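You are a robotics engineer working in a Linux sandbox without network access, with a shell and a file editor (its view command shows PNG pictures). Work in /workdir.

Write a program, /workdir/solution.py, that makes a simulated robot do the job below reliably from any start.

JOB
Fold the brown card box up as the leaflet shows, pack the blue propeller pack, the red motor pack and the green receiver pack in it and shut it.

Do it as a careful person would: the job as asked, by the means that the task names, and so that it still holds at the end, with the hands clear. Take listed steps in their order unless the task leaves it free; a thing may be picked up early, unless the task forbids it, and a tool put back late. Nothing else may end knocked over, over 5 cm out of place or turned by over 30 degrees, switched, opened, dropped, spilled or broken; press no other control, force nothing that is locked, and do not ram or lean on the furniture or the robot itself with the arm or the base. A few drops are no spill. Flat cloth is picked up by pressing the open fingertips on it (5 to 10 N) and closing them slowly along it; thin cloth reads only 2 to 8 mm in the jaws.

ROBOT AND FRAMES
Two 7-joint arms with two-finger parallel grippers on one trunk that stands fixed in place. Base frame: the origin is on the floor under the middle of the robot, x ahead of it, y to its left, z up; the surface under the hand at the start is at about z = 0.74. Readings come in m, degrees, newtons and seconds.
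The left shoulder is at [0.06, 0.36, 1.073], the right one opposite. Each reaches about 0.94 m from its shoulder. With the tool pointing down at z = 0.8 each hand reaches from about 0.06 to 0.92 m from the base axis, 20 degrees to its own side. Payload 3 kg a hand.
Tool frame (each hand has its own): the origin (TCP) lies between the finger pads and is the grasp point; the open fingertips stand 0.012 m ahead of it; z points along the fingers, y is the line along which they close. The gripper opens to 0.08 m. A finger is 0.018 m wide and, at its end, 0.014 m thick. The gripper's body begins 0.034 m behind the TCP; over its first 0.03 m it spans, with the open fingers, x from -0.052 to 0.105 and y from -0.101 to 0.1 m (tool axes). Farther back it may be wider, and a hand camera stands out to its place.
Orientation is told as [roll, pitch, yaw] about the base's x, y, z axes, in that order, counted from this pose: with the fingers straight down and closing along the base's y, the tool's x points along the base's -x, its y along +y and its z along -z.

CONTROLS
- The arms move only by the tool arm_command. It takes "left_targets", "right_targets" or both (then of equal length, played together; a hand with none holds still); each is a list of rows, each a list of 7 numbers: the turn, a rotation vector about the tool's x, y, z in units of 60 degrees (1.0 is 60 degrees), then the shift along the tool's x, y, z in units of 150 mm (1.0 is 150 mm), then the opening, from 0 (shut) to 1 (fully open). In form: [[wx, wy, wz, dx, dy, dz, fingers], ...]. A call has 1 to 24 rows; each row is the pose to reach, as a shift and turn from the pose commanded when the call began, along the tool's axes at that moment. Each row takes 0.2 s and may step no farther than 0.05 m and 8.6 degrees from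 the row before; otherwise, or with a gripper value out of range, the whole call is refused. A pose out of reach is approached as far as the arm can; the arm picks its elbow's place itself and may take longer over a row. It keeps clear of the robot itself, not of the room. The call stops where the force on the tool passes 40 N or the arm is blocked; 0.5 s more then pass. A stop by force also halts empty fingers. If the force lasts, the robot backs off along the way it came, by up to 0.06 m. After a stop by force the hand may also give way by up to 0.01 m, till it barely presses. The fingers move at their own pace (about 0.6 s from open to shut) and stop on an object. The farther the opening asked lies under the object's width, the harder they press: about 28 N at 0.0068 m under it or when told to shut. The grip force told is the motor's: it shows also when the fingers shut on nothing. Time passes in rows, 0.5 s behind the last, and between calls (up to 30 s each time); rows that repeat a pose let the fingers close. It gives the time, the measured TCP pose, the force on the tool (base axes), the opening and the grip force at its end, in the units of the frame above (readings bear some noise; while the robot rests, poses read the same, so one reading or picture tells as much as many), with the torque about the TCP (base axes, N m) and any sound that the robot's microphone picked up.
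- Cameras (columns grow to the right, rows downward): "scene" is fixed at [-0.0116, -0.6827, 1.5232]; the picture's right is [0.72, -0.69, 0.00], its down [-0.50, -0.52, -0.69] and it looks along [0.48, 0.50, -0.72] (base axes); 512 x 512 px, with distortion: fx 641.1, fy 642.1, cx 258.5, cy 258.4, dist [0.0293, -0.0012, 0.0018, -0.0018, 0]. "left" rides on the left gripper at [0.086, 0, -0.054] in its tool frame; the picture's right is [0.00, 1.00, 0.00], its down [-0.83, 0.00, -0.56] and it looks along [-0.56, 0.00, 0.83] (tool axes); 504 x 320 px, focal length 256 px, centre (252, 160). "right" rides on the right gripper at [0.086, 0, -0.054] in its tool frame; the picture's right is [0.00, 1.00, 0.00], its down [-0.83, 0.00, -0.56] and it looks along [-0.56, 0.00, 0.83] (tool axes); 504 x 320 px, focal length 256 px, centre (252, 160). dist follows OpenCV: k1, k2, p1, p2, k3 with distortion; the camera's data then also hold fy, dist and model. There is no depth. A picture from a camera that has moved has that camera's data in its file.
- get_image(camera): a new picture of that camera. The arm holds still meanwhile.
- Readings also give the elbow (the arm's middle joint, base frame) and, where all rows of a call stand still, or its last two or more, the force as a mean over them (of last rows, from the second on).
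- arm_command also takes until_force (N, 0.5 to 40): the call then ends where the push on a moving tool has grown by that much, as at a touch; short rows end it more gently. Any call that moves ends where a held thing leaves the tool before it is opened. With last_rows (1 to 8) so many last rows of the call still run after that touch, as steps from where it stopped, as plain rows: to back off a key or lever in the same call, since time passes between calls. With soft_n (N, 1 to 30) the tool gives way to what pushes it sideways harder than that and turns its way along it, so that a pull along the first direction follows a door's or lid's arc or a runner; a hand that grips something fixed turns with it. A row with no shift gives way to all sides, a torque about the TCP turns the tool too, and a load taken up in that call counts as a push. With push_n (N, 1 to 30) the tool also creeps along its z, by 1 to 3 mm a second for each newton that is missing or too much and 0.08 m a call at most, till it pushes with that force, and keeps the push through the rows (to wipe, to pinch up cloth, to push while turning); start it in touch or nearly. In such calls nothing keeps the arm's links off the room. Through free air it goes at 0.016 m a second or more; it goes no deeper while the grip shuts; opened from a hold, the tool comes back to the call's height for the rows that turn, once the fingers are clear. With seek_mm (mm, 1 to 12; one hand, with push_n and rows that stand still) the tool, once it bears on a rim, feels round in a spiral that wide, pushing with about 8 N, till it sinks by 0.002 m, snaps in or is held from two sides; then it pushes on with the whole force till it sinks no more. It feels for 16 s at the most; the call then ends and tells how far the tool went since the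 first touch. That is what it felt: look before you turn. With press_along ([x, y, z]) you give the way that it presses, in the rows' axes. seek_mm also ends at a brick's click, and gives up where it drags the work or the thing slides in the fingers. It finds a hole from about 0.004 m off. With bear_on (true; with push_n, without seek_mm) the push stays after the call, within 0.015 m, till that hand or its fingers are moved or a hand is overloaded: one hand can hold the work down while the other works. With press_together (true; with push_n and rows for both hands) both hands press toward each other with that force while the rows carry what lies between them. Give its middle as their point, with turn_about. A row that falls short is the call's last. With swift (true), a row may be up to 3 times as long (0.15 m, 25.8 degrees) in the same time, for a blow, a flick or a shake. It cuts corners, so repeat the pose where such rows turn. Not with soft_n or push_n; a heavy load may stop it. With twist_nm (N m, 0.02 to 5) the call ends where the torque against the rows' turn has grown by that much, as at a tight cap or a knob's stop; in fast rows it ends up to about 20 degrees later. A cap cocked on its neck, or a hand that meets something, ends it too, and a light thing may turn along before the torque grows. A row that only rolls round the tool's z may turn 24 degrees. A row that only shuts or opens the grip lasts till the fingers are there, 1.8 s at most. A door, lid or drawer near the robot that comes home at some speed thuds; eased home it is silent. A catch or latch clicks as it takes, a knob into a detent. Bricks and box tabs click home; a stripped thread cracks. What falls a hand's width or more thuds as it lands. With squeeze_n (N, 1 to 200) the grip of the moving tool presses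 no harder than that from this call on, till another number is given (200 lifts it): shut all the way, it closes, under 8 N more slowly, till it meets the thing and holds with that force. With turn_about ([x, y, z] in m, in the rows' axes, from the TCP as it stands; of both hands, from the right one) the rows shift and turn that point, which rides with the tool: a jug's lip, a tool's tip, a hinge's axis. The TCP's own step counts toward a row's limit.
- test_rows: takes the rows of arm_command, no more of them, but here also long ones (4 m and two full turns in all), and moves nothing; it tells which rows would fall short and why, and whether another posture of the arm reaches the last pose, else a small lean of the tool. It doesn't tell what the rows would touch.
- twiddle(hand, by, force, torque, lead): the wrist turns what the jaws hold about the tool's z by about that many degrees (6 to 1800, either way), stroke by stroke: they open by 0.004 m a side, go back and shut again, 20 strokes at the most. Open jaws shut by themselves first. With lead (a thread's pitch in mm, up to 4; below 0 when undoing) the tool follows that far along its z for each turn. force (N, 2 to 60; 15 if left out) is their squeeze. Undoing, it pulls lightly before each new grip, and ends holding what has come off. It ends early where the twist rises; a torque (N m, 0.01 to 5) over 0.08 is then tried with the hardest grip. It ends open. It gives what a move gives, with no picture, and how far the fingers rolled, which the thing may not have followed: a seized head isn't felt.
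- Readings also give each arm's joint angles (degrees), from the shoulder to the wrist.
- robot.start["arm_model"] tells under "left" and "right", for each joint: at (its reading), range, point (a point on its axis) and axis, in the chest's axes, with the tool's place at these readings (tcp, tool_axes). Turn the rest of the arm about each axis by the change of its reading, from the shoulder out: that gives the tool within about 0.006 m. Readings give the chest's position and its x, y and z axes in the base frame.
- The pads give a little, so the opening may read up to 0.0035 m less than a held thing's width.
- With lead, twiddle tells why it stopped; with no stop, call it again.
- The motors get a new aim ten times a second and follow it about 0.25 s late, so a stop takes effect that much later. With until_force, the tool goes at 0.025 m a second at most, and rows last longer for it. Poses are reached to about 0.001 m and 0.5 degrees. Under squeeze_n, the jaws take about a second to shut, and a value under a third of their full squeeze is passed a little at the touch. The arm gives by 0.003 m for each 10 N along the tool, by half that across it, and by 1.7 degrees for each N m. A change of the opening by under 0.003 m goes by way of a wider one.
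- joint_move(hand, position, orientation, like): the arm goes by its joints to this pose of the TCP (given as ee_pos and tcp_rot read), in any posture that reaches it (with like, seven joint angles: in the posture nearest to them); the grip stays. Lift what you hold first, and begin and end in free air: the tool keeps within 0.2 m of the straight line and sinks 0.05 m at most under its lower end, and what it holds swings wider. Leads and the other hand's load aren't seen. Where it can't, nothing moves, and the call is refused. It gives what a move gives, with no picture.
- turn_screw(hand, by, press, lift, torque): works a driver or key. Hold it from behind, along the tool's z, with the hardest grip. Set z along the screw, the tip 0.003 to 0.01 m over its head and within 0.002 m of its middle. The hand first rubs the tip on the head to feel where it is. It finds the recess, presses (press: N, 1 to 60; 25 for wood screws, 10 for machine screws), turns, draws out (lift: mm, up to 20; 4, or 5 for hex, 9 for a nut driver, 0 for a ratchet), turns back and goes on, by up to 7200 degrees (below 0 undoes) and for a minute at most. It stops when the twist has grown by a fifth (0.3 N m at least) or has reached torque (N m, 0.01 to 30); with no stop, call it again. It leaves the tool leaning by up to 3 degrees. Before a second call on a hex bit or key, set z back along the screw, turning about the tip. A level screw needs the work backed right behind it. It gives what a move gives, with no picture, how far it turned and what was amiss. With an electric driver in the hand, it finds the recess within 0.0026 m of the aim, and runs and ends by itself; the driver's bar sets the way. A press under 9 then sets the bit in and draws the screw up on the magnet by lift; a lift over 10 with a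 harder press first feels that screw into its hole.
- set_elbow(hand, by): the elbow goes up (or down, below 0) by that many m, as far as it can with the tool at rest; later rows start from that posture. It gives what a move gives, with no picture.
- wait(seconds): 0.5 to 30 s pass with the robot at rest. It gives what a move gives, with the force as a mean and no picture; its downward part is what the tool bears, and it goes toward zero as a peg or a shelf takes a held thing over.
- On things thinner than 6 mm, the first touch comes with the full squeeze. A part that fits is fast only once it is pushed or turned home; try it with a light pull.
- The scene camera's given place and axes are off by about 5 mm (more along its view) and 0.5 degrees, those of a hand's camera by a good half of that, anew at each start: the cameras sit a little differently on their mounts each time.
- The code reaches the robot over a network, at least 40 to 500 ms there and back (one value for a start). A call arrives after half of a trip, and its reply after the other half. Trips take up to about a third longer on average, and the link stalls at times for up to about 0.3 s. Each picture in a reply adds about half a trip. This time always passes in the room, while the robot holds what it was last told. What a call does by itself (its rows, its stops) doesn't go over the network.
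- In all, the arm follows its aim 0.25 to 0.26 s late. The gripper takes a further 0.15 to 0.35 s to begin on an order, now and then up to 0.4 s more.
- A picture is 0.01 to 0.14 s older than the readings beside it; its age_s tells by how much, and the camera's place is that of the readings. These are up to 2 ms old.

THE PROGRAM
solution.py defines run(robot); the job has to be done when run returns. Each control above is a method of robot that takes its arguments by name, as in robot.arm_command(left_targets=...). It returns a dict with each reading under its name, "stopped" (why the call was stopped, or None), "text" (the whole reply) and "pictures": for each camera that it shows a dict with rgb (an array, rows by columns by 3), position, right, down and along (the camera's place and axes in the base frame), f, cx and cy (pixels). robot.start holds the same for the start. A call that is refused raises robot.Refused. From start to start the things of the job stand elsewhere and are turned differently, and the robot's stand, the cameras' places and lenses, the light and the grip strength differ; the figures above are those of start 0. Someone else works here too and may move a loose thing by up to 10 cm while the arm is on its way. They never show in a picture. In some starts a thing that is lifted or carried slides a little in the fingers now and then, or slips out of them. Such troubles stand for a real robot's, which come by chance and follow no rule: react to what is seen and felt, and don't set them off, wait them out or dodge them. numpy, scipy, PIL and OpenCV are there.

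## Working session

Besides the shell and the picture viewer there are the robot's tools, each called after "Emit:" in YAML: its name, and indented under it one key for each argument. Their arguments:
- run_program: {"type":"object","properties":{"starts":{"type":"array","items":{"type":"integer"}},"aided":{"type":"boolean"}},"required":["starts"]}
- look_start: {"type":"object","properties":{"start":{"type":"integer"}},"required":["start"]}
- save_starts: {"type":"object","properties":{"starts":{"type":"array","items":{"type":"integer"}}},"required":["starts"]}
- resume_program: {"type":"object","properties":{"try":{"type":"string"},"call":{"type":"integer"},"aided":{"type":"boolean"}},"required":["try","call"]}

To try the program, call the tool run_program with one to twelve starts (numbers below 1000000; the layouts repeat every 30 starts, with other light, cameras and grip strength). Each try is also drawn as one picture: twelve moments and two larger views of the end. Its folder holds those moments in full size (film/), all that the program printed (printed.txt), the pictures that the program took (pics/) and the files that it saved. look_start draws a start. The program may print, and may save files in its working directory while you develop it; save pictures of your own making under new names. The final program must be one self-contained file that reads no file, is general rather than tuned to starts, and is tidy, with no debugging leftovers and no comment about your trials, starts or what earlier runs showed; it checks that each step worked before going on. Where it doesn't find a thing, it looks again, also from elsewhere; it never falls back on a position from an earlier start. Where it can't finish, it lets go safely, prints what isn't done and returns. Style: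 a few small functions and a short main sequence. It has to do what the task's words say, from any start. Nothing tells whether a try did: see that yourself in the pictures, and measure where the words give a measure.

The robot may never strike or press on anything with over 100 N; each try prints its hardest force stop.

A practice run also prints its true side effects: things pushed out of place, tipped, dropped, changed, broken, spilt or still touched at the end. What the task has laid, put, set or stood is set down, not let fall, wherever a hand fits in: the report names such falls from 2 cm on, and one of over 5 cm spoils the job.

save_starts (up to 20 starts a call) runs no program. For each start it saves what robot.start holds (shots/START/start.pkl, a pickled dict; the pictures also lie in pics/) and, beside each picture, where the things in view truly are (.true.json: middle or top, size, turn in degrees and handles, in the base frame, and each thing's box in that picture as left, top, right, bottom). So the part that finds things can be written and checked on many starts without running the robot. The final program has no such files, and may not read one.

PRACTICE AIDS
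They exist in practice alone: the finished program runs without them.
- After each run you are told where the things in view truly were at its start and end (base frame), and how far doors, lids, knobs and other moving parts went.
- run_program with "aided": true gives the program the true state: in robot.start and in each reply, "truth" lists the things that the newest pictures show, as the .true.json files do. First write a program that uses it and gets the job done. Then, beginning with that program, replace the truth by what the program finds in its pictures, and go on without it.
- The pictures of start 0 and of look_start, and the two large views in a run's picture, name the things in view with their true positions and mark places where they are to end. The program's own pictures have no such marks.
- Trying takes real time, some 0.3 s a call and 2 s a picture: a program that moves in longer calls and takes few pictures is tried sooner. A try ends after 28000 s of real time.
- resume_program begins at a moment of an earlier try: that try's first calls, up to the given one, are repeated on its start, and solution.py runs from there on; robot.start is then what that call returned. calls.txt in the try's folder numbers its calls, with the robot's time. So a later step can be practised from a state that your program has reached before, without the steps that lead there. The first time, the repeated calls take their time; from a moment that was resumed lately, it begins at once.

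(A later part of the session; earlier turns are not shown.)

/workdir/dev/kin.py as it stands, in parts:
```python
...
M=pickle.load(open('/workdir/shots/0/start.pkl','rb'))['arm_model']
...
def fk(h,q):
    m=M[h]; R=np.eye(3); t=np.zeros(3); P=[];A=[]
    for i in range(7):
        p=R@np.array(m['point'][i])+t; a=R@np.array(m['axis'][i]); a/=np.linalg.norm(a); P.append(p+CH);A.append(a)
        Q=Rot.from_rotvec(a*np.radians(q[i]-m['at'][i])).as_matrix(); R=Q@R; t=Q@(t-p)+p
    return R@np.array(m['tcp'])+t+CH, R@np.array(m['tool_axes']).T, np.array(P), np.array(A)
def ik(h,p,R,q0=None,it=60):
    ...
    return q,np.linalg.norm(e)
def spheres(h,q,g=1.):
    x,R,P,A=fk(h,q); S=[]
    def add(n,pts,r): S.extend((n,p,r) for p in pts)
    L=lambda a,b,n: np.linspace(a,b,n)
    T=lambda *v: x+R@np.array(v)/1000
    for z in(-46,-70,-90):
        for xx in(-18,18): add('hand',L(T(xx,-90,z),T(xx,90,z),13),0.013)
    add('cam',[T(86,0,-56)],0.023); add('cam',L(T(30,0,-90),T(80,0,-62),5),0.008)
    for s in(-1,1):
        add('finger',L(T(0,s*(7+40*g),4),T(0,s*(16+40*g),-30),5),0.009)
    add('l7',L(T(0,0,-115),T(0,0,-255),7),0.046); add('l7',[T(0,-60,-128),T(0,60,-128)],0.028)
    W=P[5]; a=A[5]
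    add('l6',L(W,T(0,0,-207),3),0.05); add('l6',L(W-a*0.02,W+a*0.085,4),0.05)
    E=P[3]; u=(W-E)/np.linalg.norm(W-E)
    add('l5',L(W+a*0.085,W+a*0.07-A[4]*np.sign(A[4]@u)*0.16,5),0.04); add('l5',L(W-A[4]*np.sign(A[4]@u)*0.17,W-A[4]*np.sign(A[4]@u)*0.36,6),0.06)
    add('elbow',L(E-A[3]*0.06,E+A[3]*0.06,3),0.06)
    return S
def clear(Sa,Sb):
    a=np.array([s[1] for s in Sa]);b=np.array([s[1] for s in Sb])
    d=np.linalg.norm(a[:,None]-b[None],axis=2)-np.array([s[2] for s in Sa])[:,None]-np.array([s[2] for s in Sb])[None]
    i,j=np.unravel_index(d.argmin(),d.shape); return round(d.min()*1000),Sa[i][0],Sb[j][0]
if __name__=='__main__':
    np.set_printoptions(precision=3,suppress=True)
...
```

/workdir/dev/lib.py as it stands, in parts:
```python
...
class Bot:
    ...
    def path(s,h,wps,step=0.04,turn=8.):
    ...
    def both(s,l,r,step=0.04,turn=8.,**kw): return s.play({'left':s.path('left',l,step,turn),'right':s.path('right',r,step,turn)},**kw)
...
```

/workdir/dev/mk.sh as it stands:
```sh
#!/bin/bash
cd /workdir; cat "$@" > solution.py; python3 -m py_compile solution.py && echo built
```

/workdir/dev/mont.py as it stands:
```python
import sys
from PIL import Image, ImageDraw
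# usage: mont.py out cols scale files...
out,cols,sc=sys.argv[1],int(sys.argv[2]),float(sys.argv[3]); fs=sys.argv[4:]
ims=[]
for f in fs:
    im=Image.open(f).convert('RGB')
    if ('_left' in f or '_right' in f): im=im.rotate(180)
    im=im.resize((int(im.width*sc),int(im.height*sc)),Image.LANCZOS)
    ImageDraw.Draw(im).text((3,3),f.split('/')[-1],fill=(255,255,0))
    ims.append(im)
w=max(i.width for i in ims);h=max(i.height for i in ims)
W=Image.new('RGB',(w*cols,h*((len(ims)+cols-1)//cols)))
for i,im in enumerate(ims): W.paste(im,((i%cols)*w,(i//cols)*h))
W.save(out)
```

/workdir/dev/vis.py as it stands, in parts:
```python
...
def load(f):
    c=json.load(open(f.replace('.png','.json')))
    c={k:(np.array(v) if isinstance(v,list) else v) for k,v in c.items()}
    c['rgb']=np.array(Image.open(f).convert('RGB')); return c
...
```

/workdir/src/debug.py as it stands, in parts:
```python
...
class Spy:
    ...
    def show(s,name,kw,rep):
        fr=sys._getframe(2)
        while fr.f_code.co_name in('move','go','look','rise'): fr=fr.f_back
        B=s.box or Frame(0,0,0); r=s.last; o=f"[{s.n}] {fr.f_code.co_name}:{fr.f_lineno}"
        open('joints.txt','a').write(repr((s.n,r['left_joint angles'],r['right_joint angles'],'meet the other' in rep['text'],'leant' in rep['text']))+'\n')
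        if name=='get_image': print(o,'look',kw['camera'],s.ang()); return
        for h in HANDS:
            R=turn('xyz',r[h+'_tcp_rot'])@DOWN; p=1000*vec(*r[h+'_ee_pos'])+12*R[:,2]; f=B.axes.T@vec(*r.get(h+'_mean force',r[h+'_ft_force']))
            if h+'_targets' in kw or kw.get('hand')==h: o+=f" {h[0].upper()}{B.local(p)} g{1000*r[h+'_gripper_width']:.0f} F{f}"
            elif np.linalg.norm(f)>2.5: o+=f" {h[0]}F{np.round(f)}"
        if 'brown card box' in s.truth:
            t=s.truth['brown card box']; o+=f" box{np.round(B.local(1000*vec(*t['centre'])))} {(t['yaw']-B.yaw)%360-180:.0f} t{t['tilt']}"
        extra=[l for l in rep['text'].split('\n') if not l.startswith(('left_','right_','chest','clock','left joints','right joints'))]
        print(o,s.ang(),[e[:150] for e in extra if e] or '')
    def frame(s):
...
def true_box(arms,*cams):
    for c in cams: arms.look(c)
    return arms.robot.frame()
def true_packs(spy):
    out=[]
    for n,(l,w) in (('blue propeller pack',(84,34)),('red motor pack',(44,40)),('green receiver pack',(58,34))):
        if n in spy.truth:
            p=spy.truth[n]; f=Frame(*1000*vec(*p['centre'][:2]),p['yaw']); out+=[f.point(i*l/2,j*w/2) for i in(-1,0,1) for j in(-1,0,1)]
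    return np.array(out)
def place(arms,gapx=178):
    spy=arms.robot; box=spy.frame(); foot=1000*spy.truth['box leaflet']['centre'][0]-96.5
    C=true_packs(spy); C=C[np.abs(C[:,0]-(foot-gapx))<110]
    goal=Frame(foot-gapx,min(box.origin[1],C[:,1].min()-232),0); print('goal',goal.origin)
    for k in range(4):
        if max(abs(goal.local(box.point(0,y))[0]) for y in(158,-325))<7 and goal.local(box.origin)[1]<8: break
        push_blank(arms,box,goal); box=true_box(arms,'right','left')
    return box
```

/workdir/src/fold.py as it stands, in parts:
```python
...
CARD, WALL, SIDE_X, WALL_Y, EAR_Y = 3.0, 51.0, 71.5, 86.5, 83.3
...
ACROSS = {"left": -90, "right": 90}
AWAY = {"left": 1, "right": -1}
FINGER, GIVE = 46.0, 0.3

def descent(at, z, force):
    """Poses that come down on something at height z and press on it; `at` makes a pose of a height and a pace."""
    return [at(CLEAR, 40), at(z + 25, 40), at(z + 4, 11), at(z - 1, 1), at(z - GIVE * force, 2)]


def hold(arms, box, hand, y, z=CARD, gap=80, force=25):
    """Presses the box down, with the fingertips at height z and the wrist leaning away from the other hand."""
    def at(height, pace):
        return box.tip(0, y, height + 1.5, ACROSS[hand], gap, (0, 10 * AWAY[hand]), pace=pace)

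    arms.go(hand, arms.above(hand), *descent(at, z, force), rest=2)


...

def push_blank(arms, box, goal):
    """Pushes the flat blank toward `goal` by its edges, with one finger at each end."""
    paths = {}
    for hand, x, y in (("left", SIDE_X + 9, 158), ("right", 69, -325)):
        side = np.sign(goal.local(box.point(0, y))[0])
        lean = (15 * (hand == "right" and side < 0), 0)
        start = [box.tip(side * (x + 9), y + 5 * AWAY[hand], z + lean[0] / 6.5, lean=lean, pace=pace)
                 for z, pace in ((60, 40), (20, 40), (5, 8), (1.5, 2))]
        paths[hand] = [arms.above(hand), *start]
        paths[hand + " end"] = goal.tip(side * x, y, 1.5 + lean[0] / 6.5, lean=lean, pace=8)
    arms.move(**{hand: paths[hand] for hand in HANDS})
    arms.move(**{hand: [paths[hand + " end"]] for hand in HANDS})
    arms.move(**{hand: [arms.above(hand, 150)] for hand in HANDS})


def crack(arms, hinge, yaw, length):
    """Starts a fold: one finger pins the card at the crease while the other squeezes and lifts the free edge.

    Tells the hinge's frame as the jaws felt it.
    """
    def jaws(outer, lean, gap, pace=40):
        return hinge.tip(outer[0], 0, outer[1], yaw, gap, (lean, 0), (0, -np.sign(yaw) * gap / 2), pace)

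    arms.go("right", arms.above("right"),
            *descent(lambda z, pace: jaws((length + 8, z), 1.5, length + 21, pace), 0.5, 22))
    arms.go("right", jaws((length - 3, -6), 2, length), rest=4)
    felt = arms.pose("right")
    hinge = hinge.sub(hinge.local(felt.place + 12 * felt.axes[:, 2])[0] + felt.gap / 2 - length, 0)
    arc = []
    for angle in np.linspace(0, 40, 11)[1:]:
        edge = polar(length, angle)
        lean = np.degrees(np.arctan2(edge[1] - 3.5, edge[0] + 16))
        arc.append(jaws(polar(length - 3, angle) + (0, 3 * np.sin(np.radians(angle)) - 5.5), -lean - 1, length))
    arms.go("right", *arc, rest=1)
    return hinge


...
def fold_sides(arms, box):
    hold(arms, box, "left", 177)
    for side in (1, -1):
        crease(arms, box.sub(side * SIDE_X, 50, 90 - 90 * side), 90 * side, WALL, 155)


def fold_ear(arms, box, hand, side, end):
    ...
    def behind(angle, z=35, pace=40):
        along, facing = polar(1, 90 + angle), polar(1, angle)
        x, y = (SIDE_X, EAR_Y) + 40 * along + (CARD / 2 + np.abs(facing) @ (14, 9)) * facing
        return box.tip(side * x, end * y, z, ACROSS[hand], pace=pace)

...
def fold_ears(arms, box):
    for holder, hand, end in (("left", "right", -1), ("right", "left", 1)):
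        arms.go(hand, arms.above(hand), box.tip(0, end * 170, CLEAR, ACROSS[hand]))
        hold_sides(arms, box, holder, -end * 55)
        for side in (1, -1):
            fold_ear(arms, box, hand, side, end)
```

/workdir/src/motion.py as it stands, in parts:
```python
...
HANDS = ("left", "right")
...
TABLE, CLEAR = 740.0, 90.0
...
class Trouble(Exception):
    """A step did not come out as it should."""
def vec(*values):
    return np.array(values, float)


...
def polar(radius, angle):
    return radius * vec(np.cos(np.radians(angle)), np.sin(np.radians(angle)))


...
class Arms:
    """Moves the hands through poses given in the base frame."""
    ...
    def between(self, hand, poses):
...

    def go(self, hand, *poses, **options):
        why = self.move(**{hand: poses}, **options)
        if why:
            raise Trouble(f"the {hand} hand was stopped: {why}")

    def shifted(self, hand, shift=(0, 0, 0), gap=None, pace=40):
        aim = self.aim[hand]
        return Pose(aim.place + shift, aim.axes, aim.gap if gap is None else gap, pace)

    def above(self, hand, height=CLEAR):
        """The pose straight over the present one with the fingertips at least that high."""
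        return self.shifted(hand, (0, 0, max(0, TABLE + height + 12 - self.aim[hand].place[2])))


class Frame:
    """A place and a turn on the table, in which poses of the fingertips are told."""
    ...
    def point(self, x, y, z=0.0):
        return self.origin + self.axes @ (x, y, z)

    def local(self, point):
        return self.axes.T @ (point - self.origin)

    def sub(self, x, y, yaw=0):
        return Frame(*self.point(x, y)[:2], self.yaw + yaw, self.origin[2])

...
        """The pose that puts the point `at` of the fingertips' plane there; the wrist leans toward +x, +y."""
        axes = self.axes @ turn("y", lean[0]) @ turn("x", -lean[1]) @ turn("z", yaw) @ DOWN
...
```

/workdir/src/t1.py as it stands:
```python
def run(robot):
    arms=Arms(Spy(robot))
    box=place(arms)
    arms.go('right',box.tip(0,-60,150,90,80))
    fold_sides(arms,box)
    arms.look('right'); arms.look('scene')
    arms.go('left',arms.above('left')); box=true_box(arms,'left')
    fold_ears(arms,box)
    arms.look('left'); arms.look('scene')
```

```bash
cd /workdir; python3 - <<'E'
s=open('dev/kin.py').read()
a=s.index('def spheres'); b=s.index('def clear')
s=s[:a]+'''def spheres(h,q,g=1.):
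    x,R,P,A=fk(h,q); S=[]
    def add(n,pts,r): S.extend((n,p,r) for p in pts)
    L=lambda a,b,n: np.linspace(a,b,n)
    T=lambda *v: x+R@np.array(v)/1000
    for z in(-46,-70,-90):
        for xx in(-18,18): add('hand',L(T(xx,-90,z),T(xx,90,z),9),0.013)
    add('cam',[T(86,0,-56)],0.02); add('cam',L(T(30,0,-90),T(80,0,-62),4),0.008)
    add('plug',[T(-38,0,-95),T(-38,0,-70)],0.017)
    for s in(-1,1):
        add('finger',L(T(0,s*(7+40*g),4),T(0,s*(16+40*g),-30),4),0.009)
    add('l7',L(T(0,0,-115),T(0,0,-255),6),0.046); add('l7',[T(0,-60,-128),T(0,60,-128)],0.028)
    W=P[5]; a=A[5]*(-1 if h=='left' else 1)
    add('l6',L(W,T(0,0,-207),3),0.05); add('l6',L(W,W+a*0.08,3),0.05)
    E=P[3]; u=(W-E)/np.linalg.norm(W-E); u=A[4]*np.sign(A[4]@u)
    add('l5',L(W+a*0.095,W+a*0.07-u*0.16,5),0.04); add('l5',L(W-u*0.17,W-u*0.36,5),0.06)
    add('elbow',L(E-A[3]*0.06,E+A[3]*0.06,3),0.06)
    return S
'''+s[b:s.index("if __name__")]
open('dev/kin.py','w').write(s)
open('dev/mock.py','w').write('''"""kinematic dry run: python3 dev/mock.py tN.py [layouts]"""
import sys,json,glob,pickle,os
sys.path[:0]=['/workdir/dev']
from kin import *
from multiprocessing import Pool
src=''.join(open('/workdir/src/'+f).read() for f in('motion.py','fold.py','debug.py',sys.argv[1])); exec(compile(src,'sol','exec'))
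def layout(s):
    T={}
    for f in glob.glob(f'/workdir/shots/{s}/pics/*.true.json'):
        t=json.load(open(f)); t=t.get('things',t) if isinstance(t,dict) else t
        for x in t: T[x['name'].replace('brown card box ','')]=x
    return T
class Mock(Arms):
    def __init__(s,n):
        st=pickle.load(open(f'/workdir/shots/{n}/start.pkl','rb')); s.reading=st; s.truth=layout(n); s.robot=s
        s.aim={h:Arms.pose(s,h) for h in HANDS}; s.q={h:np.array(st[h+'_joint angles']) for h in HANDS}; s.log={}; s.rows=0; s.calls=0
        s.S={h:spheres(h,s.q[h]) for h in HANDS}; s.fake=vec(0,0,0)
        t=s.truth['brown card box']; s.box=Frame(*1000*vec(*t['centre'][:2]),t['yaw']%360-180)
        s.leaf=vec(*s.truth['box leaflet']['centre']); s.foot=1000*s.leaf[0]-96.5
    def pose(s,h): return s.aim[h]
    def force(s,h): return s.fake
    def look(s,c): pass
    def move(s,rest=0,**kw):
        fr=sys._getframe(1); names=[]
        while fr and fr.f_code.co_filename=='sol' or fr.f_code.co_name=='go':
            if fr.f_code.co_name not in('go','dry'): names.append(fr.f_code.co_name)
            fr=fr.f_back
        tag='/'.join(names[::-1][:2])+getattr(s,'tag','')
        P={h:s.between(h,p) for h,p in kw.items() if h in HANDS}; n=max(map(len,P.values())); s.rows+=n+rest; s.calls+=(n+rest+23)//24
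        last={h:s.aim[h] for h in P}
        for i in range(n):
            cur={h:p[min(i,len(p)-1)] for h,p in P.items()}
            if i<n-1 and all(np.linalg.norm(cur[h].place-last[h].place)<25 and np.abs(cur[h].axes-last[h].axes).max()<0.15 for h in P): continue
            last=cur; m=s.log.setdefault(tag,{})
            def note(k,v,w=''):
                if v<m.get(k,(1e9,))[0]: m[k]=(round(v),w)
            for h,p in cur.items():
                s.q[h],e=ik(h,p.place/1000,p.axes,s.q[h],it=12); s.S[h]=spheres(h,s.q[h],p.gap/80)
                lo,hi=np.array(M[h]['range']).T; mg=np.minimum(s.q[h]-lo,hi-s.q[h]); mg[3]=min(mg[3],(s.q[h][3]-25)/2)
                note('joint',mg.min() if e<0.002 else -1000*e,f'{h[0]}{mg.argmin()+1}')
                C=np.array([x[1] for x in s.S[h]]); r=np.array([x[2] for x in s.S[h]])
                d=np.maximum((s.foot/1000-C[:,0])*0.866+(C[:,2]-0.74)*0.5,np.maximum(np.abs(C[:,1]-s.leaf[1])-0.21,C[:,2]-1.005))-r
                note('leaf',1000*d.min(),h[0]+s.S[h][d.argmin()][0])
                d=np.maximum(s.leaf[0]-0.08-C[:,0],np.abs(C[:,2]-1.22)-0.05)-r; note('shelf',1000*d.min(),h[0]+s.S[h][d.argmin()][0])
            c=clear(s.S['left'],s.S['right']); note('arms',c[0],c[1]+'-'+c[2])
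        s.aim.update({h:p[-1] for h,p in P.items()})
def one(n):
    a=Mock(n); dry(a); return n,a.log,a.rows,a.calls
if __name__=='__main__':
    N=[int(x) for x in sys.argv[2:]] or range(30)
    with Pool(2) as p: out=p.map(one,N)
    print('rows',out[0][2],'calls',out[0][3])
    for tag in dict.fromkeys(t for o in out for t in o[1]):
        line=tag.ljust(34)
        for k,lim in(('arms',30),('joint',4),('leaf',10),('shelf',20)):
            v=sorted((o[1][tag][k][0],o[0],o[1][tag][k][1]) for o in out if tag in o[1]); bad=[x[1] for x in v if x[0]<lim]
            line+=f" {k} {v[0][0]}@{v[0][1]}:{v[0][2]}"+(f" BAD{bad}" if bad else '')
        print(line)
''')
s=open('src/fold.py').read()
a=s.index('def push_blank'); b=s.index('def crack')
s=s[:a]+'''def push_blank(arms, box, goal):
    """Pushes the flat blank toward `goal` by its edges, with one finger at each end."""
    front, back = (np.sign(goal.local(box.point(0, y))[0]) for y in (158, -325))
    spots = [(69 * back, -325)] + [(-130, -105)] * (back < 0)
    spots = {"left": (front * (SIDE_X + 9), 158),
             "right": max(spots, key=lambda spot: np.linalg.norm(box.point(*spot)[:2] - SHOULDER["right"]))}
    down, along = {}, {}
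    for hand, (x, y) in spots.items():
        lean = (25 * (hand == "right" and back < 0), 0)
        low = 1.5 + 0.155 * lean[0]
        down[hand] = [arms.above(hand)] + [box.tip(x + 9 * np.sign(x), y + 5 * AWAY[hand], low + z, lean=lean, pace=pace)
                                           for z, pace in ((50, 40), (18, 40), (4, 8), (0, 2))]
        along[hand] = [goal.tip(x, y, low, lean=lean, pace=8)]
    arms.both(**down)
    arms.both(**along)


'''+s[b:]
s=s.replace('AWAY = {"left": 1, "right": -1}','AWAY = {"left": 1, "right": -1}\nSHOULDER = {"left": (60, 360), "right": (60, -360)}')
s=s.replace("side * SIDE_X, 50, 90","side * SIDE_X, 10, 90")
s=s.replace("return box.tip(side * x, end * y, z, ACROSS[hand], pace=pace)","return box.tip(side * x, end * y, z, ACROSS[hand], lean=(0, 20 * end), pace=pace)")
s=s.replace("-end * 55","-end * 62").replace("box.tip(0, end * 170, CLEAR, ACROSS[hand])","box.tip(0, end * 140, CLEAR, ACROSS[hand], lean=(0, 20 * end))")
open('src/fold.py','w').write(s)
s=open('src/motion.py').read()
s=s.replace('''    def go(self, hand, *poses, **options):
        why = self.move(**{hand: poses}, **options)
        if why:
            raise Trouble(f"the {hand} hand was stopped: {why}")
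''','''    def both(self, **paths_and_options):
        why = self.move(**paths_and_options)
        if why:
            raise Trouble(f"a move was stopped: {why}")

    def go(self, hand, *poses, **options):
        self.both(**{hand: poses}, **options)
''')
open('src/motion.py','w').write(s)
s=open('src/debug.py').read()
s=s.replace("in('move','go','look','rise')","in('move','go','look','both')")
a=s.index('def place(')
s=s[:a]+'''def true_goal(spy,box,gapx=178):
    foot=1000*spy.truth['box leaflet']['centre'][0]-96.5
    C=true_packs(spy); C=C[np.abs(C[:,0]-(foot-gapx))<110]
    return Frame(foot-gapx,min(box.origin[1],C[:,1].min()-232),0)
def survey(arms,box):
    arms.both(left=[arms.above('left'),box.tip(60,130,170,0,80,(10,0))],right=[arms.above('right'),box.tip(60,-200,170,0,80,(10,0))])
def place(arms):
    spy=arms.robot; box=spy.frame(); goal=true_goal(spy,box); print('goal',goal.origin)
    for k in range(4):
        survey(arms,box); box=true_box(arms,'right','left')
        if max(abs(goal.local(box.point(0,y))[0]) for y in(158,-325))<7 and goal.local(box.origin)[1]<8: break
        push_blank(arms,box,goal); box=goal
    return box
'''
open('src/debug.py','w').write(s)
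open('src/t1.py','w').write('''def run(robot):
    arms=Arms(Spy(robot))
    box=place(arms)
    fold_sides(arms,box)
    arms.look('right'); arms.look('scene')
    arms.go('left',arms.above('left')); box=true_box(arms,'left')
    fold_ears(arms,box)
    arms.look('left'); arms.look('scene')
def dry(arms):
    box=arms.box; goal=true_goal(arms,box)
    survey(arms,box); push_blank(arms,box,goal); box=goal; survey(arms,box)
    fold_sides(arms,box); fold_ears(arms,box)
''')
E
sed -i "s/fr.f_code.co_name not in('go','dry')/fr.f_code.co_name not in('go','dry','both')/" dev/mock.py; time python3 dev/mock.py t1.py
```

```text
multiprocessing.pool.RemoteTraceback: 
"""
Traceback (most recent call last):
  File "/workdir/dev/mock.py", line 48, in one
    a=Mock(n); dry(a); return n,a.log,a.rows,a.calls
               ~~~^^^
  File "sol", line 309, in dry
  File "sol", line 154, in push_blank
TypeError: can't multiply sequence by non-int of type 'numpy.bool'
"""

The above exception was the direct cause of the following exception:

Traceback (most recent call last):
  File "/workdir/dev/mock.py", line 51, in <module>
    with Pool(2) as p: out=p.map(one,N)
                           ~~~~~^^^^^^^
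TypeError: can't multiply sequence by non-int of type 'numpy.bool'

real	0m1.786s
user	0m2.097s
sys	0m0.345s
```

```bash
cd /workdir; sed -i 's/spots = \[(69 \* back, -325)\] + \[(-130, -105)\] \* (back < 0)/spots = [(69, -325)] if back > 0 else [(-69, -325), (-130, -105)]/' src/fold.py; export OMP_NUM_THREADS=1 OPENBLAS_NUM_THREADS=1; time python3 dev/mock.py t1.py
```

```text
rows 410 calls 43
survey                             arms 84@2:hand-hand joint 13@13:r4 leaf 84@15:lhand shelf -97@15:ll6 BAD[15, 29, 1, 13, 20, 16, 27, 8, 10, 0, 24, 4, 3, 12, 17, 5, 25, 2, 23, 26, 21, 6, 7, 9, 22, 19, 28]
push_blank                         arms 84@2:l5-l7 joint 8@13:r4 leaf -16@3:lhand BAD[3, 24, 2] shelf -19@24:ll7 BAD[24, 0, 3, 8, 17, 2, 20, 27, 29, 10, 25, 5, 23, 26, 21, 6, 22, 4, 9, 13, 19, 12, 16, 7]
fold_sides/hold                    arms 126@15:l7-l5 joint 17@23:l4 leaf 89@0:lhand shelf 64@0:ll7
fold_sides/crease                  arms 28@11:l5-l5 BAD[11, 3, 4, 9, 14, 24, 25] joint -167@15:r4 BAD[15, 10, 7, 1, 27, 13, 12, 29, 26] leaf 5@0:rhand BAD[0, 1, 2, 3, 4, 5, 6, 7, 8, 9, 10, 11, 12, 13, 14, 15, 16, 17, 18, 19, 20, 21, 22, 23, 24, 25, 26, 27, 28, 29] shelf 42@0:rl7
fold_ears                          arms 64@20:l5-l5 joint -50@15:r4 BAD[15, 10, 7, 13, 12] leaf 107@0:lhand shelf 135@15:rl5
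fold_ears/hold_sides               arms 44@18:l5-l5 joint 1@10:r4 BAD[10, 7, 15] leaf 93@0:rhand shelf 131@10:rl5
fold_ears/fold_ear                 arms 9@7:l7-l6 BAD[7, 10, 15, 14, 3, 4, 9, 19, 20, 24, 25, 1, 6, 27, 11, 28, 17, 21, 22, 29, 26, 0, 5, 12, 13, 16, 18] joint -295@10:r4 BAD[10, 7, 13, 12, 15, 16, 23, 18, 8, 26, 29, 0, 1, 27, 5, 2] leaf 16@0:lhand shelf 53@0:rl7
real	0m36.109s
user	1m5.802s
sys	0m0.579s
```

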